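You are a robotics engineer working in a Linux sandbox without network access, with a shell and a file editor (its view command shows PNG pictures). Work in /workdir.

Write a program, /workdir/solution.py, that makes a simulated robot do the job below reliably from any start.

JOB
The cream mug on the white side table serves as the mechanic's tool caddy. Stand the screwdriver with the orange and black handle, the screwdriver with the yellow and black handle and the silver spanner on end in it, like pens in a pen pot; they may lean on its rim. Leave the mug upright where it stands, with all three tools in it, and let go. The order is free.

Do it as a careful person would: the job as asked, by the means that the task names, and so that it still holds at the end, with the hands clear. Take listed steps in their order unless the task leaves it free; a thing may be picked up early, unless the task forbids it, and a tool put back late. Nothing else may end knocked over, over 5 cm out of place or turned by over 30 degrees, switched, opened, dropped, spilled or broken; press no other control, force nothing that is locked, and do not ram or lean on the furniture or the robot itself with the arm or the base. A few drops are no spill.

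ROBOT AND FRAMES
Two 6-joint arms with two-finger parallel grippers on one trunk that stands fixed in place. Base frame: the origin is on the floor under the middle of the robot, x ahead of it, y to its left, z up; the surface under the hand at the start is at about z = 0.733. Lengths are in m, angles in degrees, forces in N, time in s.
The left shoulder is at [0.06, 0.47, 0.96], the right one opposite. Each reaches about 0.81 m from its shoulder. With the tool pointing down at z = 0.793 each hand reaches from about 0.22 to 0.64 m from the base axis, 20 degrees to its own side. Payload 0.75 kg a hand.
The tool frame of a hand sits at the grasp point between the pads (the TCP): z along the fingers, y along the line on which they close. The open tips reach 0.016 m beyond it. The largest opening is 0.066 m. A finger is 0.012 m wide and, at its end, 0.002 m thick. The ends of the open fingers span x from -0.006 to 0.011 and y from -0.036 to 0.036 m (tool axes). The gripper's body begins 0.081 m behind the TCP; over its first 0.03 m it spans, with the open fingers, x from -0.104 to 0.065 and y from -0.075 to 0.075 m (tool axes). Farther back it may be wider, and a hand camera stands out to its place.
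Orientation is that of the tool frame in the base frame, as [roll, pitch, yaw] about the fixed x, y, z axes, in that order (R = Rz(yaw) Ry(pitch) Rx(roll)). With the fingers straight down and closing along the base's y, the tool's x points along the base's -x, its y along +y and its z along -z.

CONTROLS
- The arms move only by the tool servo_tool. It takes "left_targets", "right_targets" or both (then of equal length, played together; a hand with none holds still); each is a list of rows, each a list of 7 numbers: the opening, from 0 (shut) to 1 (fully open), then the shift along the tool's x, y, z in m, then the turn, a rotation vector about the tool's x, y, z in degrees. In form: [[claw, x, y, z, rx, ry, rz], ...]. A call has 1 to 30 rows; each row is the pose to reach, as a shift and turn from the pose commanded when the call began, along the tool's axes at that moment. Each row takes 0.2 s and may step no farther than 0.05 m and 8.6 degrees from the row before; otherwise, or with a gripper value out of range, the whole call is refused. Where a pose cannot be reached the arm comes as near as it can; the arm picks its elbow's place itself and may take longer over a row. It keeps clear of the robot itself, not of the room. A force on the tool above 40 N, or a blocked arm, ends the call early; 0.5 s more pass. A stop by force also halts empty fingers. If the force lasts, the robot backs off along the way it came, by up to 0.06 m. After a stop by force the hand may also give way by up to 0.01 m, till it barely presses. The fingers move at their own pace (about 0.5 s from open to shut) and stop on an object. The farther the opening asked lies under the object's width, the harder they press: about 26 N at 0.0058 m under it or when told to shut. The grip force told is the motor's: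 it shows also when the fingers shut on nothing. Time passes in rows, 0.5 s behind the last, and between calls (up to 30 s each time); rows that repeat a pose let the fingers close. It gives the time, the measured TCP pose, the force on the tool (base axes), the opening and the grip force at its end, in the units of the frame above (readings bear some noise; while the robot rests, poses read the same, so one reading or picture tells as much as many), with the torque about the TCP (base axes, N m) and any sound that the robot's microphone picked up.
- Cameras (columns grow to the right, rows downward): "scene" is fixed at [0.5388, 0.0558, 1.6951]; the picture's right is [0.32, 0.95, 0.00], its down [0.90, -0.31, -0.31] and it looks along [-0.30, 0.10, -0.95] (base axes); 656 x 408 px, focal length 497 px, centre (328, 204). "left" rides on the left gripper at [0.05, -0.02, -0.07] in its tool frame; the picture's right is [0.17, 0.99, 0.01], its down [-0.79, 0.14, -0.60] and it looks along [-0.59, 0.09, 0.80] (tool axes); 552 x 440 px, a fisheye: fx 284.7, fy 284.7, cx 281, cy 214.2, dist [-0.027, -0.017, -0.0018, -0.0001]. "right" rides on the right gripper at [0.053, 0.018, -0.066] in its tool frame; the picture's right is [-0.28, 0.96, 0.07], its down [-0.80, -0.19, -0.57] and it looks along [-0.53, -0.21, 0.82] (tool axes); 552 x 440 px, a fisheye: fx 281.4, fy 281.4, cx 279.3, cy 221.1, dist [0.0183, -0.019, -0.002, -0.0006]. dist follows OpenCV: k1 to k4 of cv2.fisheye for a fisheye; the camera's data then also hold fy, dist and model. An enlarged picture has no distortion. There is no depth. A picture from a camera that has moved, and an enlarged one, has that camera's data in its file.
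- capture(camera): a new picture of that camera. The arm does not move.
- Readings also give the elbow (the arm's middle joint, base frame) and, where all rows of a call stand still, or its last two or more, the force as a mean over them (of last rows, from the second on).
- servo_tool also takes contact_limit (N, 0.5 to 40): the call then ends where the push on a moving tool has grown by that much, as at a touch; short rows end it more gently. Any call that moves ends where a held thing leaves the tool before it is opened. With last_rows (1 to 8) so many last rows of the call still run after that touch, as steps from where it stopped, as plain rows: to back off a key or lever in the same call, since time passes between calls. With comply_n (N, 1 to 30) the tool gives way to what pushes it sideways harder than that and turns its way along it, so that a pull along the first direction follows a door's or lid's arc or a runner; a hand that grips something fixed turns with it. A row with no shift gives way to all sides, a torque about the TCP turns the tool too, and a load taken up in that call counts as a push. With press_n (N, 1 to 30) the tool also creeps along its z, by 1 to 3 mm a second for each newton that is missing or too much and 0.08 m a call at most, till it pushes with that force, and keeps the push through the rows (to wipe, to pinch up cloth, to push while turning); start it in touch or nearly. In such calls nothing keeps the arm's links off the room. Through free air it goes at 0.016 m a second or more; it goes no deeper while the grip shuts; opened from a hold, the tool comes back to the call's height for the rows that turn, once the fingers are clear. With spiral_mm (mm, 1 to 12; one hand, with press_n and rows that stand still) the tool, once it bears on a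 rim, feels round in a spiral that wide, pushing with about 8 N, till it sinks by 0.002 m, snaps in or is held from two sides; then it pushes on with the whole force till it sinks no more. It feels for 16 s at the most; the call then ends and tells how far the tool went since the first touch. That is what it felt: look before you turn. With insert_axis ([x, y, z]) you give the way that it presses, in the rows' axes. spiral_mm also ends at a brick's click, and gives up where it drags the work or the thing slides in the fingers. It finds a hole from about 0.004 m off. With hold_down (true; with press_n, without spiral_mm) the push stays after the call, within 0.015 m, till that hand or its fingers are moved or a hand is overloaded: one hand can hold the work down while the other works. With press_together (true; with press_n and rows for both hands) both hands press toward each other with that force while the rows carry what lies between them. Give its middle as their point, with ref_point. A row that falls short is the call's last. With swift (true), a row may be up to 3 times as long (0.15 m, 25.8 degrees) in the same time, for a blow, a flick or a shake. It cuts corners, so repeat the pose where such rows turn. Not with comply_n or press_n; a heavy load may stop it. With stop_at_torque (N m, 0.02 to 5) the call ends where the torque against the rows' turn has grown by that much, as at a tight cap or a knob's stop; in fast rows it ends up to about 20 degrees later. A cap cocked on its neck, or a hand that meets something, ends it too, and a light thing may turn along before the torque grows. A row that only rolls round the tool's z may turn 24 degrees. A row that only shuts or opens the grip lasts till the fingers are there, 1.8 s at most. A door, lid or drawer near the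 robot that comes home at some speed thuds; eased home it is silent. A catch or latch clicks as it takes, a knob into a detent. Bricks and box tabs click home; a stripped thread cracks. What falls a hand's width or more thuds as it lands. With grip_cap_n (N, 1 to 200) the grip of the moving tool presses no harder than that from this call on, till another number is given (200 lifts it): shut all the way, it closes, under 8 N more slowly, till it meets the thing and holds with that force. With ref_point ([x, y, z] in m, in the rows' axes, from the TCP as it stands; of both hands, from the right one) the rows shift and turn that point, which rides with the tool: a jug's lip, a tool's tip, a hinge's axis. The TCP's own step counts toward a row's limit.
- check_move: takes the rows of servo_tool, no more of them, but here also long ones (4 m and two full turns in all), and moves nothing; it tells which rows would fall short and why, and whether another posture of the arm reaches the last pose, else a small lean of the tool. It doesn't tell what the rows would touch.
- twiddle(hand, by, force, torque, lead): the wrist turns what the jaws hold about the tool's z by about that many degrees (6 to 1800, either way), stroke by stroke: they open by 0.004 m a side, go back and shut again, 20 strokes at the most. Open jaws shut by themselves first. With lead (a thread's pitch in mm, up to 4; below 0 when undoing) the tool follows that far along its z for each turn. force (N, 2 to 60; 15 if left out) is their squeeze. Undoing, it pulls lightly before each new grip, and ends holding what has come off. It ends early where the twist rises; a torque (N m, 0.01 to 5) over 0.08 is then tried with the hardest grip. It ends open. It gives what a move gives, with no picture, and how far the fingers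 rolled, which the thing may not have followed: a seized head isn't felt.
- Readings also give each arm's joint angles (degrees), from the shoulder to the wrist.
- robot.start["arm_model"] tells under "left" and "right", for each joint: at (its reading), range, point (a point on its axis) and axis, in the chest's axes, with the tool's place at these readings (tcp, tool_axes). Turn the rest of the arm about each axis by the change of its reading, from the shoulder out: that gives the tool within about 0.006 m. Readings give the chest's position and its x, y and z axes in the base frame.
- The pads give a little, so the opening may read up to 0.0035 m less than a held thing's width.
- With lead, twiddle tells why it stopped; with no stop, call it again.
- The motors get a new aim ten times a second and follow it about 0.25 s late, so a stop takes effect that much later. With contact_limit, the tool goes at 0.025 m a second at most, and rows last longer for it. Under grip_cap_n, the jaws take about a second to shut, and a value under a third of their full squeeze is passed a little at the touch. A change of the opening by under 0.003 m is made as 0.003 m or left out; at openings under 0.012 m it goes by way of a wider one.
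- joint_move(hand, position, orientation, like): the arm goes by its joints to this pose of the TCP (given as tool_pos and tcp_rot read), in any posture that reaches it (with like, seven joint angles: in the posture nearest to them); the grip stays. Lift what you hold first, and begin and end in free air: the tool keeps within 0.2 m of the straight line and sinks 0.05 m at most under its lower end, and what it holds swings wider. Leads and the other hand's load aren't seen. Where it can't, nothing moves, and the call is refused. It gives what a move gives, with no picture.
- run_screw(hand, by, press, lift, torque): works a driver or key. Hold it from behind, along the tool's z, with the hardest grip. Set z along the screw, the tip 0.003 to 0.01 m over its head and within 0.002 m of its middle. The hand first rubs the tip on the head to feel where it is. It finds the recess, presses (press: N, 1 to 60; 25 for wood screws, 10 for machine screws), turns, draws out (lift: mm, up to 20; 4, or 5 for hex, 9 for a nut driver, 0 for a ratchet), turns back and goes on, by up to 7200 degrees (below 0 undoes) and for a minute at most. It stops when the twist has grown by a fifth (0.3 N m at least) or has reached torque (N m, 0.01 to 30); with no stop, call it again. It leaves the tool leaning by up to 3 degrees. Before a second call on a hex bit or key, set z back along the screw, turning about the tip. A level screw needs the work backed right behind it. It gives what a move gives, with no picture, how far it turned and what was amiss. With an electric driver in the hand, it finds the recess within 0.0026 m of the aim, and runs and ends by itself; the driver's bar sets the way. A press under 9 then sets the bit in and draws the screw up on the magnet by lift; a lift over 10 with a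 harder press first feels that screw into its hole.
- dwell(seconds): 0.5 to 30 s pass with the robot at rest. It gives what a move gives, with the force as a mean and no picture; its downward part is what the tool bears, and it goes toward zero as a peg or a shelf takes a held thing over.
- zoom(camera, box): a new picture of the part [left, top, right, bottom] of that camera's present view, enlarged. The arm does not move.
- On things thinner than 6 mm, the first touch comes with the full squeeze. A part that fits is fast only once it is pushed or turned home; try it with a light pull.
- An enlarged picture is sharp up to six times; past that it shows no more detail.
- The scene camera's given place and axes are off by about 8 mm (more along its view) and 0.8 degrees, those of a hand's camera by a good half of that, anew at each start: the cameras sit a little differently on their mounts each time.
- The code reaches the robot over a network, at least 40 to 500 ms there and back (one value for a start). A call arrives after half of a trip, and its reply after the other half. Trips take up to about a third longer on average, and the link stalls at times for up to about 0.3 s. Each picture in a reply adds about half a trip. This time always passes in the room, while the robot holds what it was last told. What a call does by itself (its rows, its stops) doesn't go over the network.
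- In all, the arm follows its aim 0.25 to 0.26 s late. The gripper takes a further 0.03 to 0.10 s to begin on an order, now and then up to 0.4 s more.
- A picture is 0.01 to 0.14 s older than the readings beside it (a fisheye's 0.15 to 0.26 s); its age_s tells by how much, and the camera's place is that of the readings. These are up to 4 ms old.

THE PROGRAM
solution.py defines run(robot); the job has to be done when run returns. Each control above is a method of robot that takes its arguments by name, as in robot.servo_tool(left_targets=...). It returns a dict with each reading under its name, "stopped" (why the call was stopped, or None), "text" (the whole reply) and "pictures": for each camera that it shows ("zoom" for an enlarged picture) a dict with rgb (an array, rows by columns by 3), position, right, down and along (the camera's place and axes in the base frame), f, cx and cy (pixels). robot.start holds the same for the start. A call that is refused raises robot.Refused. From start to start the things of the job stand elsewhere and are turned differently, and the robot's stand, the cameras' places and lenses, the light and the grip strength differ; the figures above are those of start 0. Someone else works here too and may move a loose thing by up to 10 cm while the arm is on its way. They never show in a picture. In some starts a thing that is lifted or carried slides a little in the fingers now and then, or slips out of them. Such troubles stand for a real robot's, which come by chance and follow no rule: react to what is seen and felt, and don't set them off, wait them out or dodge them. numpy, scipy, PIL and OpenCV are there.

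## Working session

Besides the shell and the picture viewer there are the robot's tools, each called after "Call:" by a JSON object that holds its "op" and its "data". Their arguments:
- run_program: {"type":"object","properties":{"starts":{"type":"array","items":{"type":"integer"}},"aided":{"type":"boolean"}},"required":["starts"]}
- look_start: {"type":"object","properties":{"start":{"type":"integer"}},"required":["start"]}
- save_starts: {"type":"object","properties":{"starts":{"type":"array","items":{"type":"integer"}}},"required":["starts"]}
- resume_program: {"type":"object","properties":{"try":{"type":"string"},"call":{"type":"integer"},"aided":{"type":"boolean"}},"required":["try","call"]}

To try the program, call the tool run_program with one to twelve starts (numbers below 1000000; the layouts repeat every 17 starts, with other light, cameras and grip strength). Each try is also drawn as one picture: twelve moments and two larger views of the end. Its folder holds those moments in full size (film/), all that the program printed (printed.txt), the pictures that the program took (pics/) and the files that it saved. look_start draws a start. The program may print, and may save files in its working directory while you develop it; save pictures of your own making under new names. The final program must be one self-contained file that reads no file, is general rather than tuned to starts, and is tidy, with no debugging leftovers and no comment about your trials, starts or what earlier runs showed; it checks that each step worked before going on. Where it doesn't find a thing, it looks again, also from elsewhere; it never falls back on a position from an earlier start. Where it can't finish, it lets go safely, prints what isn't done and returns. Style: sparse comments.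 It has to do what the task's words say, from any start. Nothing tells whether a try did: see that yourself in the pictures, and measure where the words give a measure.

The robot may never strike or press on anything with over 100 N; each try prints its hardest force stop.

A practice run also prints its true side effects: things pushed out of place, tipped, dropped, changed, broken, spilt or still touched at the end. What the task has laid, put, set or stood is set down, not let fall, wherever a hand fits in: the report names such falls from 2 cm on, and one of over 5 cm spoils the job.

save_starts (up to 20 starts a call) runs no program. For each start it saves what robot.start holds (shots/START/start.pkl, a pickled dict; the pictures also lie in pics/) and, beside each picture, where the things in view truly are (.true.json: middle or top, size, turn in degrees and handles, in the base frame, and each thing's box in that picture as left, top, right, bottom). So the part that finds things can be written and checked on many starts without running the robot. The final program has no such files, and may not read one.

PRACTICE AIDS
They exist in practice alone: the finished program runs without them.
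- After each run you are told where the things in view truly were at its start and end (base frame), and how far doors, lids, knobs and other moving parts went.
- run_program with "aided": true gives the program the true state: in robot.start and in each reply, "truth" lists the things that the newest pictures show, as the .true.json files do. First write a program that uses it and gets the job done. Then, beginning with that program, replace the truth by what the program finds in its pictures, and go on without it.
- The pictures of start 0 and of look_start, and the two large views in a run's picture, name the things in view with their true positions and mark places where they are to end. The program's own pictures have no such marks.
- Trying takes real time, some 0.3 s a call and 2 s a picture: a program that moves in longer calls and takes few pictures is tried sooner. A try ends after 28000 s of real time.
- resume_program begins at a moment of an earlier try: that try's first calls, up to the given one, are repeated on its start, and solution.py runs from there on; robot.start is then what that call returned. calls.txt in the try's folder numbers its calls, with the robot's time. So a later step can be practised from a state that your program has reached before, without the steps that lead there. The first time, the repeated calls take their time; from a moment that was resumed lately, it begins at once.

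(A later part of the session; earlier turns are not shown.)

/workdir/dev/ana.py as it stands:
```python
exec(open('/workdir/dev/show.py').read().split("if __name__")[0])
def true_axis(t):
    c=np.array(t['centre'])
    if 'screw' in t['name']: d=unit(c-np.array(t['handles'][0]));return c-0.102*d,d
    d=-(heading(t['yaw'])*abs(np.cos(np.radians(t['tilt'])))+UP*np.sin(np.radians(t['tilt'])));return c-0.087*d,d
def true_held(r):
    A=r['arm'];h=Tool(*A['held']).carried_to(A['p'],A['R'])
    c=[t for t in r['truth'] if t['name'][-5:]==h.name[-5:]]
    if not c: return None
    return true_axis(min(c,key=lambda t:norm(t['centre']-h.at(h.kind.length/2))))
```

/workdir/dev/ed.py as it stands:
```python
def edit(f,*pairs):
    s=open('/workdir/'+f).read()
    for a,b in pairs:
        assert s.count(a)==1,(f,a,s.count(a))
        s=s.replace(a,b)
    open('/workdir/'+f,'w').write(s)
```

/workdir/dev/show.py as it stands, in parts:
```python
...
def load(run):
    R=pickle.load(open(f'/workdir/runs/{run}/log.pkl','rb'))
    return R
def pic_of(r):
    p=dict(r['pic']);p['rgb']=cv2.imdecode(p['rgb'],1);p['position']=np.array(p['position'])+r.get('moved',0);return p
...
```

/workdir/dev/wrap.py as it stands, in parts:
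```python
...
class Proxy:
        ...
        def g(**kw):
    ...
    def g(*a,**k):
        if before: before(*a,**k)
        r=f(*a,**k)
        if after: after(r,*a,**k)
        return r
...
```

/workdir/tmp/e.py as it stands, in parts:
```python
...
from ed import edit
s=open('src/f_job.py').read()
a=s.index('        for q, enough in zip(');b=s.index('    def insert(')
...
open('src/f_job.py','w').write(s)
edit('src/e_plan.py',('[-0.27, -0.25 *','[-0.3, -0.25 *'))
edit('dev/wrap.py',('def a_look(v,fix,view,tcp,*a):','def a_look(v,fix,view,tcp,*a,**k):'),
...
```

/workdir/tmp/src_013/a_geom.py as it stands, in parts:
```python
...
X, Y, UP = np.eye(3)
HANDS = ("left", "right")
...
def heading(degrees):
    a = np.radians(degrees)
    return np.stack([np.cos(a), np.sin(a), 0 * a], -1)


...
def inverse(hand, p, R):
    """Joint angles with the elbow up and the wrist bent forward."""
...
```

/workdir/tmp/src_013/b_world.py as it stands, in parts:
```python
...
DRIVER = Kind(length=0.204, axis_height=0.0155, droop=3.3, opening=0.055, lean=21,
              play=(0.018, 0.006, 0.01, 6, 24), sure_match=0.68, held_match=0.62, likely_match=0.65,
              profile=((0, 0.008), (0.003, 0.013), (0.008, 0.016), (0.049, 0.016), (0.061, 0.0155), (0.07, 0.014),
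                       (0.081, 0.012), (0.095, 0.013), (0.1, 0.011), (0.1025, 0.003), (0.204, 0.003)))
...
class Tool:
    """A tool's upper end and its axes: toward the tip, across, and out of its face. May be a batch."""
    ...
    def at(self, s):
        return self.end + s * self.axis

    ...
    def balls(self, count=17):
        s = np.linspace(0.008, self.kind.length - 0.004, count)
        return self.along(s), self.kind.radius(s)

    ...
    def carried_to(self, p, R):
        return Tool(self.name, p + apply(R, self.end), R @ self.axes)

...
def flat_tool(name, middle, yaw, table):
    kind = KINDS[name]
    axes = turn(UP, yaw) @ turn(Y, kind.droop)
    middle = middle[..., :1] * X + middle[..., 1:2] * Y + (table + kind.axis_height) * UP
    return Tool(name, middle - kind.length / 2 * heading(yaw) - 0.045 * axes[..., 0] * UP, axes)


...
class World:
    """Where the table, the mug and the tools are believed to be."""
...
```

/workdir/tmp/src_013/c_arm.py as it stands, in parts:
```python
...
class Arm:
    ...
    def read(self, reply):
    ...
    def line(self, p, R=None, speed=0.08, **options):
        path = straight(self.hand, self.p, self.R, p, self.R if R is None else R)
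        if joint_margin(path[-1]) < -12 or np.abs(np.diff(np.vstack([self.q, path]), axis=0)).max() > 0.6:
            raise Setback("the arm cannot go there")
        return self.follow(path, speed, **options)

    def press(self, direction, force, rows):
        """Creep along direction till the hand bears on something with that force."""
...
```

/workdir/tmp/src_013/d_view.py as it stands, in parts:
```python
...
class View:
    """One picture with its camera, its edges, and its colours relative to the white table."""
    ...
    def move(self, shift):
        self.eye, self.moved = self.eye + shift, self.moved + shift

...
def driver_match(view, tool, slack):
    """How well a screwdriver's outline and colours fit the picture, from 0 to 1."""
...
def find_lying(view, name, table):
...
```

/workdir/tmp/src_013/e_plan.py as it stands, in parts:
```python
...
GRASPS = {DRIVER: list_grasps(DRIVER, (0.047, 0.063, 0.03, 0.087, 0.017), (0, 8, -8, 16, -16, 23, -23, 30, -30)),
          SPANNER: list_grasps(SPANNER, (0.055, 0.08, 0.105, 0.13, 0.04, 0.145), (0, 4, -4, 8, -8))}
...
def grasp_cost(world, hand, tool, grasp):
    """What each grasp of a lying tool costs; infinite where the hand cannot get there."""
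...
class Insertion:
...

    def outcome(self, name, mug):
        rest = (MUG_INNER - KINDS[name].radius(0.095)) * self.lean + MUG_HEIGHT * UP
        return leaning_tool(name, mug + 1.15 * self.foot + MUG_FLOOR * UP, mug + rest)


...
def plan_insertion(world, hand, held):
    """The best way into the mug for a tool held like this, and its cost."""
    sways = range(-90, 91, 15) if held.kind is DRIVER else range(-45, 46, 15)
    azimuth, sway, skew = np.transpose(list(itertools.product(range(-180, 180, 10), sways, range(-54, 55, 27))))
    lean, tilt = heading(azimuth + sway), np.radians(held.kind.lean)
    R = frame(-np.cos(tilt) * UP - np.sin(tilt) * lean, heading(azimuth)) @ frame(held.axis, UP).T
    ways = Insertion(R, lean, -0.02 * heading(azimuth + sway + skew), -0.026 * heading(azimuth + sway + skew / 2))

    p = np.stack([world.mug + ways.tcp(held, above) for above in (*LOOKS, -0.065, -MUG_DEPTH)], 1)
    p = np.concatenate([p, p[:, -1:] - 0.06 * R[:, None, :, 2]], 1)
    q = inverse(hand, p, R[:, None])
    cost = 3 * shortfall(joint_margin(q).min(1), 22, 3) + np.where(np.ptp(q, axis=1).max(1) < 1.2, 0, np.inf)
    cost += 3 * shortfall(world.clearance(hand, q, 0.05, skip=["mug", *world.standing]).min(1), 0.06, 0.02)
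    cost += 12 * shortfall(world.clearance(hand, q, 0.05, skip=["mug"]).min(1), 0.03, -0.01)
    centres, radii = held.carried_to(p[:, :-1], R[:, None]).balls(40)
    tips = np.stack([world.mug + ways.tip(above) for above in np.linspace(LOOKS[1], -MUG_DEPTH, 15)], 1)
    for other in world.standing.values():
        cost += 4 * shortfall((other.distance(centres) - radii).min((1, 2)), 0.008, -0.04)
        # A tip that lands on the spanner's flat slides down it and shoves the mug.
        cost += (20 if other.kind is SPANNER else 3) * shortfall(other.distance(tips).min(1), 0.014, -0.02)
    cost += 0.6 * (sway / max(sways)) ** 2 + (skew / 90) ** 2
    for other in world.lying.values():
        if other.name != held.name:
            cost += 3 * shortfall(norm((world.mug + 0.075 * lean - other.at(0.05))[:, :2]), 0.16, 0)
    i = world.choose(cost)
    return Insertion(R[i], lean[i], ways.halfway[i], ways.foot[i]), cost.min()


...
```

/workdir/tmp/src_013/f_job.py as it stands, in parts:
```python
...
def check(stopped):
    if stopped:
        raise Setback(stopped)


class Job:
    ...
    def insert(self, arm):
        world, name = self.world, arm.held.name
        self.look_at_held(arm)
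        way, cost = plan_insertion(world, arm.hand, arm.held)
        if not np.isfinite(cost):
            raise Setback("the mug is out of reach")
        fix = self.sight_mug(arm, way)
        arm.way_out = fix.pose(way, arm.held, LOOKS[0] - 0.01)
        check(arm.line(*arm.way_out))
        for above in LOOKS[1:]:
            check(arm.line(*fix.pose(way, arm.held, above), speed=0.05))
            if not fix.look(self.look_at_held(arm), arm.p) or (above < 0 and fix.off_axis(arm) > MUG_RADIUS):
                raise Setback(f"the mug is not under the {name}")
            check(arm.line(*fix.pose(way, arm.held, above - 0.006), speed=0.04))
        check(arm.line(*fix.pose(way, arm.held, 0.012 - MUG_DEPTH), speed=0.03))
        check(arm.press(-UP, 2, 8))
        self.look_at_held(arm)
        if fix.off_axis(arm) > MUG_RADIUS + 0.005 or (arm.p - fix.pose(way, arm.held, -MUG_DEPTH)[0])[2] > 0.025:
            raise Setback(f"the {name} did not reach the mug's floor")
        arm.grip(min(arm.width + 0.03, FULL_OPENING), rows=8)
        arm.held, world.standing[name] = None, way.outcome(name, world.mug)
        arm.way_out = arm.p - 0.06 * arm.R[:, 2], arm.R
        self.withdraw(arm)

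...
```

```bash
cd /workdir && python - <<'P'
import sys;sys.path.insert(0,'dev')
from ed import edit
edit('src/e_plan.py',
('''    def outcome(self, name, mug):''','''    def aside(self):
        """The step of the opened fingers that hands the leaning tool over to the rim."""
        across = self.R[..., 1]
        return 0.014 * (across * self.lean).sum(-1, keepdims=True) * across

    def outcome(self, name, mug):'''),
('azimuth + sway + skew / 2','azimuth + sway + skew / 3'),
('''    p = np.concatenate([p, p[:, -1:] - 0.06 * R[:, None, :, 2]], 1)
    q = inverse(hand, p, R[:, None])
''','''    centres, radii = held.carried_to(p, R[:, None]).balls(40)
    leaving = np.stack([p[:, -1] + ways.aside() - back * R[..., 2] for back in (0, 0.06)], 1)
    q = inverse(hand, np.concatenate([p, leaving], 1), R[:, None])
'''),
('''    centres, radii = held.carried_to(p[:, :-1], R[:, None]).balls(40)
''',''))
edit('src/f_job.py',
('check(arm.press(-UP, 2, 8))','check(arm.press(-UP, 3.5, 10))'),
('''        arm.way_out = arm.p - 0.06 * arm.R[:, 2], arm.R
''','''        arm.way_out = arm.p + way.aside() - 0.06 * arm.R[:, 2], arm.R
        check(arm.line(arm.p + way.aside(), speed=0.02))
'''))
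P
python tmp/t4.py; dev/build.sh dev
```

```text
s/008_start0  | c0.5 tip [18] m21 gap 28 | c3.2 tip [10, 7] m13 gap 17
/008_start10  | c4.1 tip [12] m 6 gap 27 | c7.7 tip [8, 15] m15 gap  2
/008_start11  | c0.4 tip [11] m22 gap 30 | c0.8 tip [22, 4] m23 gap 27
/008_start12  | c0.1 tip [18] m20 gap 30 | c1.5 tip [16, 12] m17 gap 27
/008_start13  | c0.5 tip [15] m28 gap 34 | c1.5 tip [10, 4] m20 gap 31
/008_start14  | c0.4 tip [12] m26 gap 28 | c1.2 tip [14, 4] m23 gap 32
/008_start15  | c0.3 tip [14] m30 gap 30 | c1.3 tip [11, 6] m25 gap 30
/008_start16  | c0.4 tip [12] m21 gap 39 | c1.6 tip [14, 9] m36 gap 20
s/008_start2  | c0.2 tip [20] m23 gap 29 | c1.4 tip [18, 10] m24 gap 27
s/008_start3  | c0.3 tip [13] m26 gap 28 | c1.0 tip [14, 15] m24 gap 29
s/008_start5  | c0.9 tip [12] m24 gap 22 | c2.2 tip [10, 6] m13 gap 24
s/008_start6  | c0.7 tip [11] m21 gap 28 | c2.4 tip [11, 11] m20 gap 18
010_start100  | c0.2 tip [16] m31 gap 29 | c0.9 tip [17, 11] m20 gap 30
010_start101  | c0.4 tip [16] m25 gap 28 | c0.8 tip [15, 5] m37 gap 29 | c0.9 tip [16, 8] m37 gap 28
010_start102  | c0.3 tip [14] m22 gap 30 | c3.1 tip [9, 19] m27 gap 21
010_start103  | c0.5 tip [14] m25 gap 43 | c0.3 tip [14] m24 gap 26 | c1.5 tip [11, 9] m19 gap 26
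010_start104  | c0.2 tip [16] m23 gap 30 | c1.0 tip [16, 13] m24 gap 32
010_start105  | c0.2 tip [14] m34 gap 29 | c1.1 tip [13, 12] m22 gap 26 | c1.1 tip [12, 2] m23 gap 29
010_start106  | c0.2 tip [17] m23 gap 29 | c1.4 tip [14, 12] m25 gap 28
010_start107  | c1.7 tip [17] m17 gap 26 | c1.6 tip [19] m17 gap 25 | c0.2 tip [18] m26 gap 28 | c1.2 tip [16] m16 gap 27 | c2.8 tip [8, 15] m29 gap 17
010_start108  | c0.5 tip [14] m22 gap 30 | c2.8 tip [8, 18] m19 gap 19
010_start109  | c0.3 tip [14] m25 gap 27 | c1.5 tip [14, 1] m31 gap 21
010_start110  | c0.3 tip [15] m22 gap 28 | c0.8 tip [12, 15] m31 gap 28
010_start116  | c0.3 tip [13] m28 gap 29 | c1.0 tip [13, 4] m24 gap 27
1389 lines
```

Call:
{"op": "run_program", "data": {"starts": [212,213,214,215,216,217,218,219,221,226,231,223], "aided": true}}

```text
start 212: the program ran to its end; ended at 260 s after 133 calls; force stops 0; side effects: none; picture: runs/014_start212/film.png
truly, at the start (base frame, m): cross screwdriver middle [0.32, 0.052, 0.746], turned -47.0 degrees; rod pot top [0.49, 0.22, 0.738], turned -11.0 degrees; cross screwdriver middle [0.469, -0.092, 0.746], turned -93.0 degrees; spanner middle [0.488, 0.429, 0.735], turned 86.0 degrees; mug middle [0.508, 0.217, 0.778], turned -11.0 degrees
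truly, at the end (base frame, m): cross screwdriver middle [0.507, 0.214, 0.828], turned 148.0 degrees; rod pot top [0.49, 0.22, 0.738], turned -11.0 degrees; cross screwdriver middle [0.488, 0.239, 0.828], turned -99.0 degrees; spanner middle [0.49, 0.198, 0.811], turned -103.0 degrees
Setback: the yellow screwdriver is not where it was
Setback: stopped in row 5 (left hand): the held thing left the tool; the commanded pose is now the measured one
All three tools stand in the mug.

start 213: the program ran to its end; ended at 270 s after 141 calls; force stops 0; side effects: none; picture: runs/014_start213/film.png
truly, at the start (base frame, m): cross screwdriver middle [0.296, -0.032, 0.744], turned -117.0 degrees; rod pot top [0.549, 0.093, 0.736], turned 51.0 degrees; cross screwdriver middle [0.481, -0.091, 0.744], turned -35.0 degrees; spanner middle [0.418, 0.246, 0.733], turned 121.0 degrees; mug middle [0.56, 0.107, 0.776], turned 51.0 degrees
truly, at the end (base frame, m): cross screwdriver middle [0.537, 0.112, 0.825], turned -96.0 degrees; rod pot top [0.548, 0.093, 0.736], turned 51.0 degrees; cross screwdriver middle [0.525, 0.068, 0.827], turned 102.0 degrees; spanner middle [0.569, 0.096, 0.808], turned 2.0 degrees
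Setback: stopped in row 5 (left hand): the held thing left the tool; the commanded pose is now the measured one
Setback: stopped in row 5 (left hand): the held thing left the tool; the commanded pose is now the measured one
All three tools stand in the mug.

start 214: the program ran to its end; ended at 424 s after 198 calls; force stops 0; side effects: none; picture: runs/014_start214/film.png
truly, at the start (base frame, m): cross screwdriver middle [0.297, 0.096, 0.742], turned -55.0 degrees; rod pot top [0.309, 0.283, 0.734], turned 180.0 degrees; cross screwdriver middle [0.509, 0.047, 0.742], turned 157.0 degrees; spanner middle [0.325, 0.439, 0.731], turned -12.0 degrees; mug middle [0.291, 0.284, 0.774], turned 180.0 degrees
truly, at the end (base frame, m): cross screwdriver middle [0.228, 0.225, 0.742], turned -180.0 degrees; rod pot top [0.309, 0.283, 0.734], turned 180.0 degrees; cross screwdriver middle [0.297, 0.271, 0.824], turned 49.0 degrees; spanner middle [0.327, 0.271, 0.807], turned -24.0 degrees
Setback: the spanner is not where it was
Setback: stopped in row 13 (left hand): the held thing left the tool; the commanded pose is now the measured one
Not found: yellow screwdriver
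Not found: yellow screwdriver
Not found: yellow screwdriver
Not found: yellow screwdriver
Not done: not seen in the mug: yellow screwdriver

start 215: the program ran to its end; ended at 247 s after 136 calls; force stops 0; side effects: none; picture: runs/014_start215/film.png
truly, at the start (base frame, m): cross screwdriver middle [0.417, -0.072, 0.745], turned 82.0 degrees; rod pot top [0.423, 0.27, 0.737], turned 144.0 degrees; cross screwdriver middle [0.517, -0.065, 0.745], turned -96.0 degrees; spanner middle [0.591, 0.462, 0.734], turned 175.0 degrees; mug middle [0.408, 0.28, 0.777], turned 144.0 degrees
truly, at the end (base frame, m): cross screwdriver middle [0.442, 0.274, 0.828], turned 155.0 degrees; rod pot top [0.423, 0.27, 0.737], turned 144.0 degrees; cross screwdriver middle [0.407, 0.278, 0.827], turned 0.0 degrees; spanner middle [0.414, 0.251, 0.809], turned -113.0 degrees
Setback: the orange screwdriver is not where it was
All three tools stand in the mug.

start 216: the program ran to its end; ended at 283 s after 131 calls; force stops 0; side effects: none; picture: runs/014_start216/film.png
truly, at the start (base frame, m): cross screwdriver middle [0.288, 0.026, 0.75], turned 113.0 degrees; rod pot top [0.492, 0.148, 0.742], turned -100.0 degrees; cross screwdriver middle [0.537, -0.01, 0.75], turned 179.0 degrees; spanner middle [0.504, 0.251, 0.738], turned -14.0 degrees; mug middle [0.489, 0.13, 0.782], turned -100.0 degrees
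truly, at the end (base frame, m): cross screwdriver middle [0.483, 0.133, 0.832], turned 77.0 degrees; cross screwdriver middle [0.472, 0.161, 0.832], turned 9.0 degrees; spanner middle [0.513, 0.146, 0.814], turned 0.0 degrees
All three tools stand in the mug.

start 217: the program ran to its end; ended at 208 s after 112 calls; force stops 0; side effects: none; picture: runs/014_start217/film.png
truly, at the start (base frame, m): cross screwdriver middle [0.266, -0.005, 0.756], turned 170.0 degrees; rod pot top [0.24, 0.229, 0.748], turned 29.0 degrees; cross screwdriver middle [0.546, 0.031, 0.756], turned 41.0 degrees; spanner middle [0.528, 0.366, 0.745], turned -43.0 degrees; mug middle [0.255, 0.237, 0.788], turned 29.0 degrees
truly, at the end (base frame, m): cross screwdriver middle [0.249, 0.213, 0.838], turned 142.0 degrees; rod pot top [0.24, 0.229, 0.748], turned 29.0 degrees; cross screwdriver middle [0.222, 0.231, 0.839], turned 17.0 degrees; spanner middle [0.245, 0.208, 0.821], turned -79.0 degrees
All three tools stand in the mug.

start 218: the program ran to its end; ended at 203 s after 112 calls; force stops 0; side effects: none; picture: runs/014_start218/film.png
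truly, at the start (base frame, m): cross screwdriver middle [0.349, -0.056, 0.755], turned -88.0 degrees; rod pot top [0.338, 0.249, 0.747], turned 137.0 degrees; cross screwdriver middle [0.539, -0.004, 0.755], turned 41.0 degrees; spanner middle [0.518, 0.192, 0.744], turned 151.0 degrees; mug middle [0.325, 0.261, 0.787], turned 137.0 degrees
truly, at the end (base frame, m): cross screwdriver middle [0.322, 0.243, 0.837], turned 19.0 degrees; rod pot top [0.338, 0.249, 0.747], turned 137.0 degrees; cross screwdriver middle [0.359, 0.257, 0.837], turned 157.0 degrees; spanner middle [0.325, 0.232, 0.82], turned -120.0 degrees
All three tools stand in the mug.

start 219: the program ran to its end; ended at 200 s after 109 calls; force stops 0; side effects: none; picture: runs/014_start219/film.png
truly, at the start (base frame, m): cross screwdriver middle [0.259, 0.054, 0.757], turned -85.0 degrees; rod pot top [0.305, 0.235, 0.749], turned 83.0 degrees; cross screwdriver middle [0.58, 0.061, 0.757], turned -52.0 degrees; spanner middle [0.464, 0.455, 0.746], turned -2.0 degrees; mug middle [0.307, 0.253, 0.789], turned 83.0 degrees
truly, at the end (base frame, m): cross screwdriver middle [0.286, 0.225, 0.839], turned 29.0 degrees; rod pot top [0.301, 0.234, 0.749], turned 86.0 degrees; cross screwdriver middle [0.326, 0.232, 0.843], turned 152.0 degrees; spanner middle [0.314, 0.217, 0.822], turned -43.0 degrees
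All three tools stand in the mug.

start 221: the program ran to its end; ended at 228 s after 116 calls; force stops 0; side effects: none; picture: runs/014_start221/film.png
truly, at the start (base frame, m): cross screwdriver middle [0.399, -0.02, 0.749], turned -167.0 degrees; rod pot top [0.405, 0.3, 0.74], turned 152.0 degrees; cross screwdriver middle [0.506, 0.2, 0.749], turned 164.0 degrees; spanner middle [0.319, 0.448, 0.737], turned 143.0 degrees; mug middle [0.389, 0.308, 0.781], turned 152.0 degrees
truly, at the end (base frame, m): cross screwdriver middle [0.423, 0.303, 0.831], turned 173.0 degrees; cross screwdriver middle [0.389, 0.303, 0.831], turned 12.0 degrees; spanner middle [0.398, 0.28, 0.813], turned -114.0 degrees
All three tools stand in the mug.

start 226: the program ran to its end; ended at 162 s after 92 calls; force stops 0; side effects: none; picture: runs/014_start226/film.png
truly, at the start (base frame, m): cross screwdriver middle [0.458, 0.028, 0.741], turned -25.0 degrees; rod pot top [0.373, 0.181, 0.733], turned -12.0 degrees; cross screwdriver middle [0.51, -0.072, 0.741], turned 4.0 degrees; spanner middle [0.404, 0.383, 0.729], turned -77.0 degrees; mug middle [0.391, 0.177, 0.773], turned -12.0 degrees
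truly, at the end (base frame, m): cross screwdriver middle [0.388, 0.174, 0.823], turned 169.0 degrees; rod pot top [0.373, 0.181, 0.733], turned -12.0 degrees; cross screwdriver middle [0.352, 0.17, 0.823], turned -15.0 degrees; spanner middle [0.389, 0.195, 0.806], turned 45.0 degrees
All three tools stand in the mug.

start 231: the program ran to its end; ended at 283 s after 145 calls; force stops 0; side effects: none; picture: runs/014_start231/film.png
truly, at the start (base frame, m): cross screwdriver middle [0.297, 0.096, 0.742], turned -55.0 degrees; rod pot top [0.309, 0.283, 0.734], turned 180.0 degrees; cross screwdriver middle [0.509, 0.047, 0.742], turned 157.0 degrees; spanner middle [0.325, 0.439, 0.731], turned -12.0 degrees; mug middle [0.291, 0.284, 0.774], turned 180.0 degrees
truly, at the end (base frame, m): cross screwdriver middle [0.328, 0.283, 0.824], turned -177.0 degrees; rod pot top [0.31, 0.284, 0.734], turned -180.0 degrees; cross screwdriver middle [0.298, 0.27, 0.824], turned 59.0 degrees; spanner middle [0.327, 0.296, 0.807], turned 49.0 degrees
Setback: stopped in row 4 (left hand): the held thing left the tool; the commanded pose is now the measured one
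All three tools stand in the mug.

start 223: the program ran to its end; ended at 238 s after 129 calls; force stops 0; side effects: none; picture: runs/014_start223/film.png
truly, at the start (base frame, m): cross screwdriver middle [0.277, 0.099, 0.741], turned -14.0 degrees; rod pot top [0.27, 0.273, 0.732], turned -141.0 degrees; cross screwdriver middle [0.52, 0.021, 0.741], turned 93.0 degrees; spanner middle [0.488, 0.36, 0.729], turned 23.0 degrees; mug middle [0.256, 0.261, 0.773], turned -141.0 degrees
truly, at the end (base frame, m): cross screwdriver middle [0.279, 0.257, 0.823], turned 114.0 degrees; rod pot top [0.271, 0.273, 0.732], turned -141.0 degrees; cross screwdriver middle [0.293, 0.29, 0.824], turned 173.0 degrees; spanner middle [0.252, 0.261, 0.805], turned -154.0 degrees
All three tools stand in the mug.
```

```bash
cd /workdir && grep -n "SETBACK\|PICK\|INSERT\|LAY\|SURVEY\|lying yel\|pic .*survey capture\|way cost" runs/014_start214/log.txt | cut -c1-200 | head -90; python tmp/t12.py 014; python tmp/t14.py 014 | cut -c1-18,44-74,80-103,115-
```

```text
1:   0.0 SURVEY
2:   6.9   pic 0 survey capture scene
9:   6.9     lying yellow 0.81 [316.3 105.4 736.3] -55
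13:   6.9 PICK left spanner s0.055 B pitch 11 roll 0 sw -0
21:  18.8 SETBACK the spanner is not where it was pick
23:  21.9 SURVEY
24:  25.3   pic 4 survey capture scene
31:  25.3     lying yellow 0.81 [316.2 105.4 737. ] -55
35:  25.3 PICK left spanner s0.055 B pitch 32 roll 0 sw -0
49:  47.2 LAY left
55:  60.5 SURVEY
56:  64.1   pic 8 survey capture scene
63:  64.1     lying yellow 0.82 [307.6  98.2 734.9] -55
67:  64.1 PICK left spanner s0.055 A pitch 11 roll 0 sw 0
81:  85.1 INSERT left
85:  85.1   way cost 0.4 az -79 lean -40 entry tip [ -2.    1.7 108. ] seated tip [-19.9  16.7   0. ]
114: 114.5 SURVEY
115: 118.7   pic 17 survey capture scene
122: 118.7     lying yellow 0.81 [302.6  94.1 735.7] -55
126: 118.7 PICK left yellow screwdriver s0.047 A pitch 4 roll 0 sw 0
140: 141.2 INSERT left
144: 141.2   way cost 0.2 az -106 lean -140 entry tip [  1.    2.4 108. ] seated tip [17.1 19.6  0. ]
146: 146.3 SETBACK stopped in row 13 (left hand): the held thing left the tool; the commanded pose is now the measured one insert/travel
147: 146.3 SURVEY
148: 150.0   pic 22 survey capture scene
155: 150.0     lying yellow 0.58 [244.3 225.7 699.2] 179
160: 154.7   pic 24 survey capture left
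164: 154.7     lying yellow 0.53 [511.4  29.4 740.1] 155
167: 158.9   pic 26 survey capture left
171: 158.9     lying yellow 0.56 [512.5  30.4 733.2] 155
174: 165.1   pic 28 survey capture left
178: 165.1     lying yellow 0.55 [510.6  28.4 741.2] 155
181: 175.6   pic 30 survey capture right
184: 175.6     lying yellow 0.46 [554.1  36.8 748. ] 159
186: 178.9   pic 31 survey capture right
190: 178.9     lying yellow 0.53 [533.7  53.1 749.4] 154
193: 185.0   pic 33 survey capture right
196: 185.0     lying yellow 0.59 [540.2  53.8 734.8] 156
197: 185.0 PICK left orange screwdriver s0.087 A pitch -24 roll 8 sw 0
211: 217.8 LAY left
217: 232.6 SURVEY
218: 238.4   pic 36 survey capture scene
225: 238.4     lying yellow 0.57 [237.2 227.7 700.6] 178
230: 243.3   pic 38 survey capture left
234: 243.3     lying yellow 0.58 [433.5 101.4 740.3] -136
237: 247.4   pic 40 survey capture left
241: 247.4     lying yellow 0.57 [436.7 101.1 732.7] -135
244: 253.6   pic 42 survey capture left
248: 253.6     lying yellow 0.57 [436.7 102.2 738.4] -135
251: 264.3   pic 44 survey capture right
254: 264.3     lying yellow 0.34 [ 328.5 -379.2  732.8] 176
256: 267.6   pic 45 survey capture right
260: 267.6     lying yellow 0.52 [262.6 258.4 740.5] 178
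263: 273.6   pic 47 survey capture right
266: 273.6     lying yellow 0.49 [475.1 113.1 741.5] -135
267: 273.6 PICK left orange screwdriver s0.047 A pitch 11 roll 0 sw 0
281: 301.7 INSERT left
285: 301.7   way cost 0.3 az -104 lean -140 entry tip [  1.    2.4 108. ] seated tip [17.1 19.6  0. ]
314: 335.1 SURVEY
315: 338.3   pic 55 survey capture scene
322: 338.3     lying yellow 0.45 [326.9 218.5 729.5] -4
327: 343.4   pic 57 survey capture left
331: 343.4     lying yellow 0.37 [526.2 679.3 722.7] -114
334: 347.6   pic 59 survey capture left
338: 347.6     lying yellow 0.38 [330.9 212.1 735.8] -6
341: 353.8   pic 61 survey capture left
345: 353.8     lying yellow 0.43 [225.5 223.3 725.6] 175
348: 364.3   pic 63 survey capture right
351: 364.3     lying yellow 0.32 [ 573.8 -277.7  749.7] -163
353: 367.6   pic 64 survey capture right
357: 367.6     lying yellow 0.51 [261.3 251.1 746.8] 178
360: 373.6   pic 66 survey capture right
363: 373.6     lying yellow 0.40 [732.4 429.4 734.2] -97
364: 373.6 SURVEY
365: 381.0   pic 67 survey capture scene
372: 381.0     lying yellow 0.46 [327.4 218.4 726.9] -4
377: 385.9   pic 69 survey capture left
381: 385.9     lying yellow 0.37 [519.  672.  736.8] -114
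384: 390.0   pic 71 survey capture left
388: 390.0     lying yellow 0.39 [330.5 211.6 736.3] -7
391: 396.1   pic 73 survey capture left
395: 396.1     lying yellow 0.43 [226.4 223.3 726.5] 176
398: 406.7   pic 75 survey capture right
401: 406.7     lying yellow 0.34 [ 428.2 -378.5  724.5] 2
403: 410.0   pic 76 survey capture right
407: 410.0     lying yellow 0.49 [261.5 256.6 741.6] 177
410: 416.2   pic 78 survey capture right
413: 416.2     lying yellow 0.40 [446.4  95.3 736.8] -95
 52 014_start213  sway  -78 aim ( 25   7) before ( 31  28   1) lean 24 | after ( 29  28   0) lean 28 turned  -5
 53 014_start223  sway   95 aim ( 26  -4) before ( 23 -19   3) lean 21 | after ( 27 -20   2) lean 27 turned   0
 56 014_start212  sway   54 aim ( 23 -13) before ( 26 -19   0) lean 23 | after ( 40  -5   1) lean 35 turned  -6
 60 014_start218  sway   81 aim ( 26   2) before ( 28 -15   0) lean 22 | after ( 36 -16   0) lean 31 turned   6
 60 014_start231  sway  -64 aim ( 26   4) before ( 29  16   0) lean 23 | after ( 40   2   1) lean 35 turned   4
 62 014_start221  sway  -78 aim ( 26  -4) before ( 27   5   2) lean 21 | after ( 33   7   0) lean 28 turned  -2
 62 014_start226  sway   83 aim ( 26  -1) before ( 30 -13   1) lean 23 | after ( 34 -16   1) lean 30 turned   4
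 64 014_start223  sway   36 aim ( 26  -4) before ( 30  -8   3) lean 24 | after ( 40  -0   2) lean 35 turned  -5
 65 014_start212  sway   36 aim ( 26  -1) before ( 30  -7   1) lean 26 | after ( 41   1   1) lean 35 turned  -4
 65 014_start213  sway   81 aim ( 26  -2) before ( 31 -10   1) lean 24 | after ( 33 -13   1) lean 30 turned   4
 65 014_start214  sway  -36 aim ( 26   3) before ( 31  10   1) lean 24 | after ( 43   1   2) lean 36 turned   6
 66 014_start221  sway   51 aim ( 25  -5) before ( 35 -15   2) lean 27 | after ( 37  -0   1) lean 33 turned  -9
 66 014_start216  sway  -34 aim ( 26   1) before ( 33  11   0) lean 26 | after ( 41   4   0) lean 34 turned   1
 67 014_start215  sway  -79 aim ( 24 -10) before ( 32   7   1) lean 23 | after ( 33   9   0) lean 29 turned  -6
 67 014_start231  sway  -37 aim ( 25   8) before ( 34  11   4) lean 19 | after ( 42   3   2) lean 35 turned  10
 67 014_start218  sway  -67 aim ( 26   2) before ( 34  11   2) lean 24 | after ( 42  -1   1) lean 35 turned  13
 68 014_start217  sway   67 aim ( 26  -0) before ( 34 -10   1) lean 27 | after ( 39   5   1) lean 34 turned  -8
 68 014_start226  sway  -66 aim ( 26  -4) before ( 33   6   0) lean 26 | after ( 42   1   1) lean 34 turned   5
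 69 014_start217  sway  -65 aim ( 26   0) before ( 38  16   0) lean 25 | after ( 40   7   0) lean 34 turned  10
 69 014_start215  sway   50 aim ( 26  -0) before ( 36 -12   2) lean 27 | after ( 41  -3   1) lean 35 turned  -7
 70 014_start219  sway  -34 aim ( 26   1) before ( 36   8   3) lean 20 | after ( 41  -0   1) lean 35 turned  -2
 76 014_start219  sway   84 aim ( 19  18) before ( 42  -6  11) lean 29 | after ( 41 -10   8) lean 39 turned   1
  0 014_start212  efore ( 26 -19   0) lean 23 | a( 40  -5   1) lean 35 tu [ 1.3 -2.4 -0.4] q [-51  22 113  84  59  28] F [-7.9, 10.1, 3.9]  moved [  2.5  -2.8 -20.8] F [-4.3, 4.3, 8.9] z 893.4
  0 014_start216  efore ( 33  11   0) lean 26 | a( 41   4   0) lean 34 tu [ 0.6 -0.6  1.2] q [ -24   28  108 -103   50  -37] F [-11.9, 3.6, 4.7]  moved [  1.5  -1.4 -18. ] F [-14.2, 4.2, 9.4] z 891.7
  0 014_start217  efore ( 38  16   0) lean 25 | a( 40   7   0) lean 34 tu [ 3.8 -1.5 -0.4] q [-16  14 144 -67  79   4] F [-10.0, 4.3, 7.0]  moved [ -1.6  -0.8 -15.6] F [-14.1, 5.0, 17.2] z 878.4
  0 014_start218  efore ( 28 -15   0) lean 22 | a( 36 -16   0) lean 31 tu [0.7 0.  0.6] q [ -4  23 123 -80  79 -55] F [4.5, 1.8, 3.9]  moved [ -2.   -0.4 -18.8] F [2.0, 2.0, 5.4] z 897.4
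  0 014_start226  efore ( 33   6   0) lean 26 | a( 42   1   1) lean 34 tu [ 0.1  0.7 -1.2] q [-64  44  84  65  95  60] F [1.4, -1.3, 4.4]  moved [  0.2   0.  -13.7] F [-2.7, 6.7, 8.6] z 882.7
  0 014_start231  efore ( 29  16   0) lean 23 | a( 40   2   1) lean 35 tu [ 0.3  0.8 -0.8] q [-63  37 101  52 102  55] F [4.6, -4.2, 4.2]  moved [ -0.9   0.9 -17.1] F [-1.4, 0.5, 5.9] z 873.5
  1 014_start212  efore ( 30  -7   1) lean 26 | a( 41   1   1) lean 35 tu [0.5 1.7 0.2] q [-16  23 110 -91  40 -72] F [2.3, -2.0, 5.0]  moved [  2.    0.1 -18.5] F [2.0, -1.9, 8.9] z 880.3
  1 014_start213  efore ( 31 -10   1) lean 24 | a( 33 -13   1) lean 30 tu [ 0.5 -0.3  3.1] q [-50  39  94 105  54  28] F [-8.5, 11.0, 5.1]  moved [  1.9  -1.2 -17.9] F [-8.4, 11.6, 8.3] z 881.9
  1 014_start213  efore ( 31  28   1) lean 24 | a( 29  28   0) lean 28 tu [-0.4  0.8  1.4] q [-56  50  77 101  60  76] F [2.8, -3.3, 3.5]  moved [ -0.2   1.  -16.7] F [-8.2, 11.9, 9.0] z 880.7
  1 014_start214  efore ( 31  10   1) lean 24 | a( 43   1   2) lean 36 tu [-1.  -0.1 -0.3] q [ -6   7 140 -69  69 -19] F [2.2, 0.6, 5.7]  moved [  1.3   0.1 -17. ] F [4.5, -0.8, 6.2] z 882.0
  1 014_start215  efore ( 32   7   1) lean 23 | a( 33   9   0) lean 29 tu [-0.6  0.6 -2.5] q [ -2  31 116 -71  86 -13] F [-12.9, -1.2, 5.5]  moved [  1.    0.4 -12.7] F [-14.0, 0.4, 12.0] z 876.3
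  1 014_start217  efore ( 34 -10   1) lean 27 | a( 39   5   1) lean 34 tu [-0.5 -0.8  1.9] q [-20   5 149 -92  62 -43] F [3.4, 0.3, 6.0]  moved [  1.3  -0.1 -14.5] F [3.1, 1.3, 7.9] z 889.4
  1 014_start226  efore ( 30 -13   1) lean 23 | a( 34 -16   1) lean 30 tu [0.7 1.4 4.4] q [61 51 68 96 27 45] F [-8.8, -15.0, 5.4]  moved [  1.8   1.4 -21.3] F [-9.5, -14.1, 9.5] z 866.0
  2 014_start215  efore ( 36 -12   2) lean 27 | a( 41  -3   1) lean 35 tu [-1.3 -0.3  0.5] q [  -8   20  131 -109   56  -43] F [3.4, -0.6, 6.2]  moved [  0.1  -1.3 -16.8] F [-2.4, 0.7, 10.9] z 868.6
  2 014_start218  efore ( 34  11   2) lean 24 | a( 42  -1   1) lean 35 tu [ 2.9 -1.2  0.1] q [ -6  19 126 -66  83 -11] F [-11.7, 2.3, 3.6]  moved [  1.   -0.2 -13.8] F [-8.8, 2.9, 5.3] z 899.6
  2 014_start221  efore ( 35 -15   2) lean 27 | a( 37  -0   1) lean 33 tu [ 0.9 -0.2  1.6] q [   1   14  138 -110   57  -49] F [3.6, 0.0, 6.2]  moved [  0.6   0.  -18.9] F [0.8, 1.5, 10.1] z 889.1
  2 014_start221  efore ( 27   5   2) lean 21 | a( 33   7   0) lean 28 tu [ 1.1 -1.3  0.1] q [  4  26 130 -85  85  -5] F [-9.8, -2.4, 6.6]  moved [  0.3   0.6 -15. ] F [-10.1, 0.2, 6.9] z 894.2
  3 014_start219  efore ( 36   8   3) lean 20 | a( 41  -0   1) lean 35 tu [-0.4  0.1 -0.6] q [-11  16 129 -68  82 -20] F [1.0, 1.0, 5.8]  moved [  0.3   0.1 -14.9] F [2.5, -0.4, 6.2] z 906.6
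  3 014_start223  efore ( 30  -8   3) lean 24 | a( 40  -0   2) lean 35 tu [ 0.4 -0.9  0.6] q [-10   7 140 -76  63 -46] F [3.7, -0.8, 5.8]  moved [  0.   -0.2 -14.7] F [3.5, -0.1, 6.0] z 882.1
  3 014_start223  efore ( 23 -19   3) lean 21 | a( 27 -20   2) lean 27 tu [ 0.1 -0.9 -0. ] q [  4  22 139 -79  82 -39] F [5.3, 2.2, 4.7]  moved [ -2.9  -0.3 -16.5] F [-2.6, 0.4, 5.6] z 874.9
  4 014_start231  efore ( 34  11   4) lean 19 | a( 42   3   2) lean 35 tu [3.  0.9 0. ] q [ -4   2 145 -73  63 -24] F [-11.5, 1.8, 2.9]  moved [  3.6  -0.5 -15.5] F [-3.7, 0.9, 5.2] z 887.7
 11 014_start219  efore ( 42  -6  11) lean 29 | a( 41 -10   8) lean 39 tu [-0.6 -3.   3.6] q [-13   6 142 -98  59 -55] F [2.2, 0.1, 5.2]  moved [  0.7  -1.1 -16.8] F [2.8, -0.4, 8.7] z 906.6
```

View /workdir/runs/014_start214/film.png

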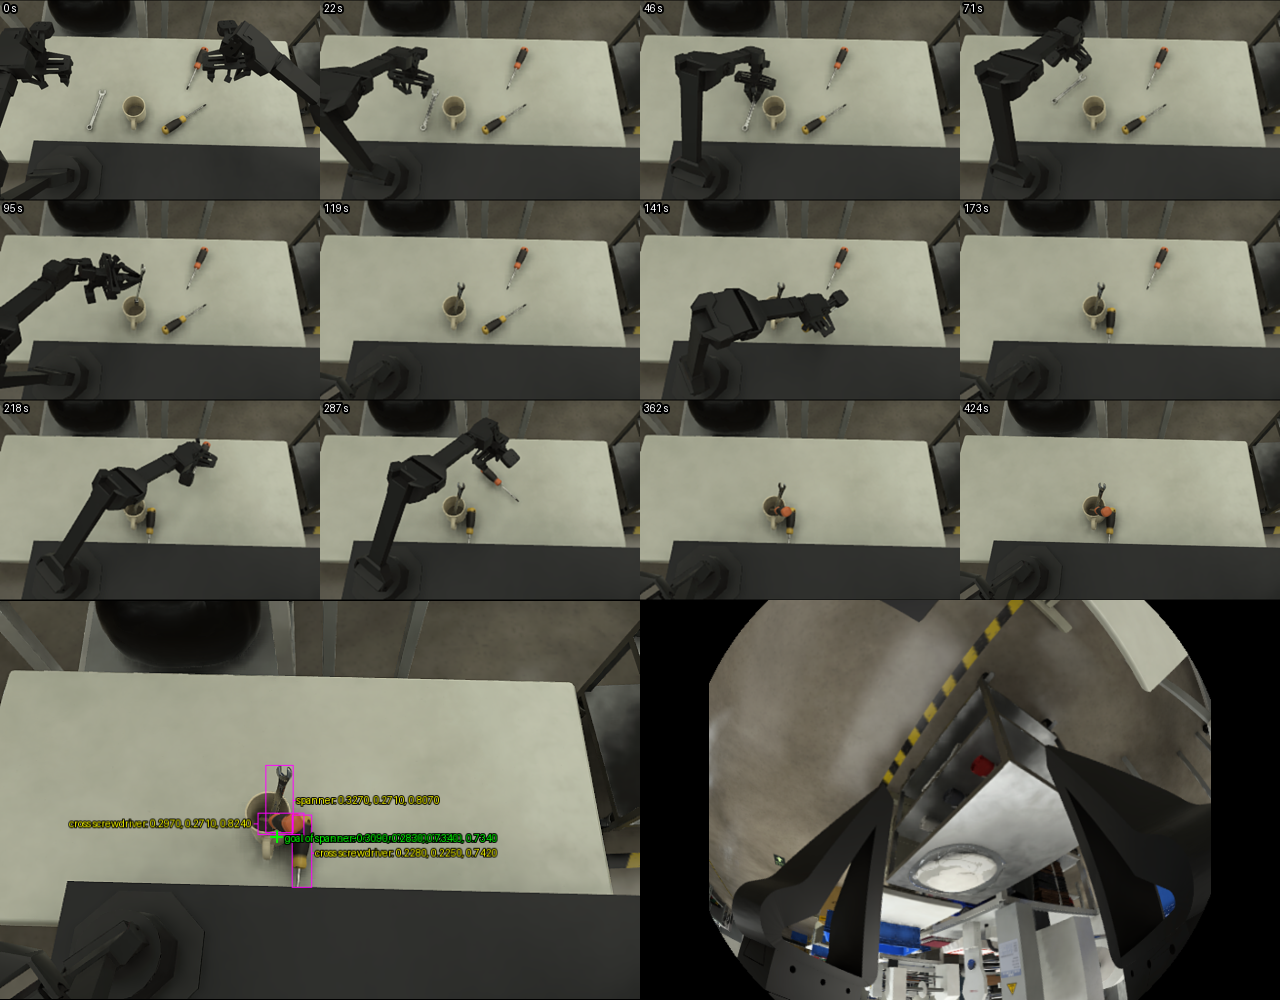

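```bash
cd /workdir && cp -r src tmp/src_014; grep -h "left the tool" runs/0*/log.txt | grep SETBACK | sed 's/.*row \([0-9]*\).*one \(.*\)/\1 \2/' | sort -n | uniq -c; ls -d runs/00[6-8]_* runs/01[0234]_* | wc -l; cat dev/show.py tmp/v.py; cat > tmp/t15.py <<'P'
exec(open('/workdir/dev/ana.py').read())
R=load('014_start214')
r=R[22];v=View(pic_of(r),r['white']);v.move(r['moved'])
w=World();w.mug=r['mug'];w.height=w.mug[2];w.standing={n:Tool(n,*t) for n,t in r['standing'].items()};w.mug_handle=heading(180);w.overview=v
print(w.mug)
t,val=find_lying(v,'yellow screwdriver',w.height);print(t.at(.102),val,driver_match(v,t,0.001))
t=flat_tool('yellow screwdriver',w.mug+[0.228-0.309,0.225-0.283,0],180,w.height);w.lying[t.name]=t
def desc(g):
    z=g.R[:,2];return 's%.3f %s pitch %.0f roll %.0f sw %.0f'%(g.station,'A' if g.R[0,0]<0 else 'B',np.degrees(np.arcsin(z[0])),np.degrees(np.arctan2(z[1],-z[2])),np.degrees(np.arcsin(g.R[0,1])))
for h in HANDS:
    c=grasp_cost(w,h,t,GRASPS[DRIVER]);print(h,np.isfinite(c).sum(),[(desc(GRASPS[DRIVER][i]),c[i].round(1)) for i in np.argsort(c)[:3]])
P
python tmp/t15.py; python tmp/v.py p 014_start214:22 014_start214:23 014_start214:24 014_start214:26 014_start214:28 014_start214:31
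```

```text
      3 1 free_hands/lay_down/travel
      3 1 insert/travel
      3 4 insert/travel
      7 4 pick
      2 5 insert/travel
     12 5 pick
      3 6 insert/travel
      1 7 insert/travel
      1 7 lay_down/travel
      1 8 insert/travel
      1 9 insert/travel
      1 13 insert/travel
      1 14 insert/travel
      1 27 insert/travel
76
exec(open('/workdir/dev/common.py').read())
def load(run):
    R=pickle.load(open(f'/workdir/runs/{run}/log.pkl','rb'))
    return R
def pic_of(r):
    p=dict(r['pic']);p['rgb']=cv2.imdecode(p['rgb'],1);p['position']=np.array(p['position'])+r.get('moved',0);return p
def render(r,plain=False):
    p=pic_of(r);v=View(p,r['white']);im=p['rgb'].copy()
    for f in ([] if plain else r['fits']):
        if f[0]=='tool': draw_tool(im,v,Tool(f[1],f[2],f[3]),(0,255,0),2)
        elif f[0]=='mug2':
            Q=MugFix.tilt(f[1]);dots(im,v,f[1][:3]+MUG_INNER*RIM@Q.T,(255,0,255),2);dots(im,v,f[1][:3]+(0.0335*RIM-MUG_DEPTH*UP)@Q.T,(0,255,255),2)
        else: draw_mug(im,v,f[1],(255,0,255),2)
    return im
if __name__=='__main__':
    ims=[]
    for run in sys.argv[1].split(','):
        R=load(run);sel=sys.argv[2].split(',')
        for r in R:
            if str(r['i']) in sel or r['tag'] in sel or any('-' in s and s[0].isdigit() and int(s.split('-')[0])<=r['i']<=int(s.split('-')[1]) for s in sel):
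                if r['fits'] or len(sys.argv)>4: ims.append((f"{run[9:]}:{r['i']} "+' '.join('%.2f'%(f[4] if f[0]=='tool' else f[2]) for f in r['fits']),render(r)))
    cols=int(sys.argv[3]);w=min(1800//cols,660);montage(ims,cols,'/workdir/tmp/a.png',w=w,h=int(w*0.8))
exec(open('/workdir/dev/ana.py').read())
ims=[]
for a in sys.argv[2:]:
    run,i=a.split(':');r=load(run)[int(i)];ims.append((a,render(r,plain=sys.argv[1]=='p')))
montage(ims,min(4,len(ims)),'/workdir/tmp/a.png',w=450,h=450 if ims[0][1].shape[0]==552 else 360)
[0.3096 0.2804 0.7266]
[0.2265 0.2123 0.6994] 0.5830637091680134 0.6906632101846086
left 8 [('s0.087 B pitch 4 roll -23 sw 20', np.float64(9.4)), ('s0.087 B pitch 4 roll -30 sw 20', np.float64(9.4)), ('s0.087 B pitch 11 roll -30 sw 20', np.float64(9.5))]
right 0 [('s0.047 A pitch 11 roll 0 sw 0', np.float64(inf)), ('s0.047 B pitch 11 roll 0 sw -0', np.float64(inf)), ('s0.047 A pitch 11 roll 0 sw -20', np.float64(inf))]
```

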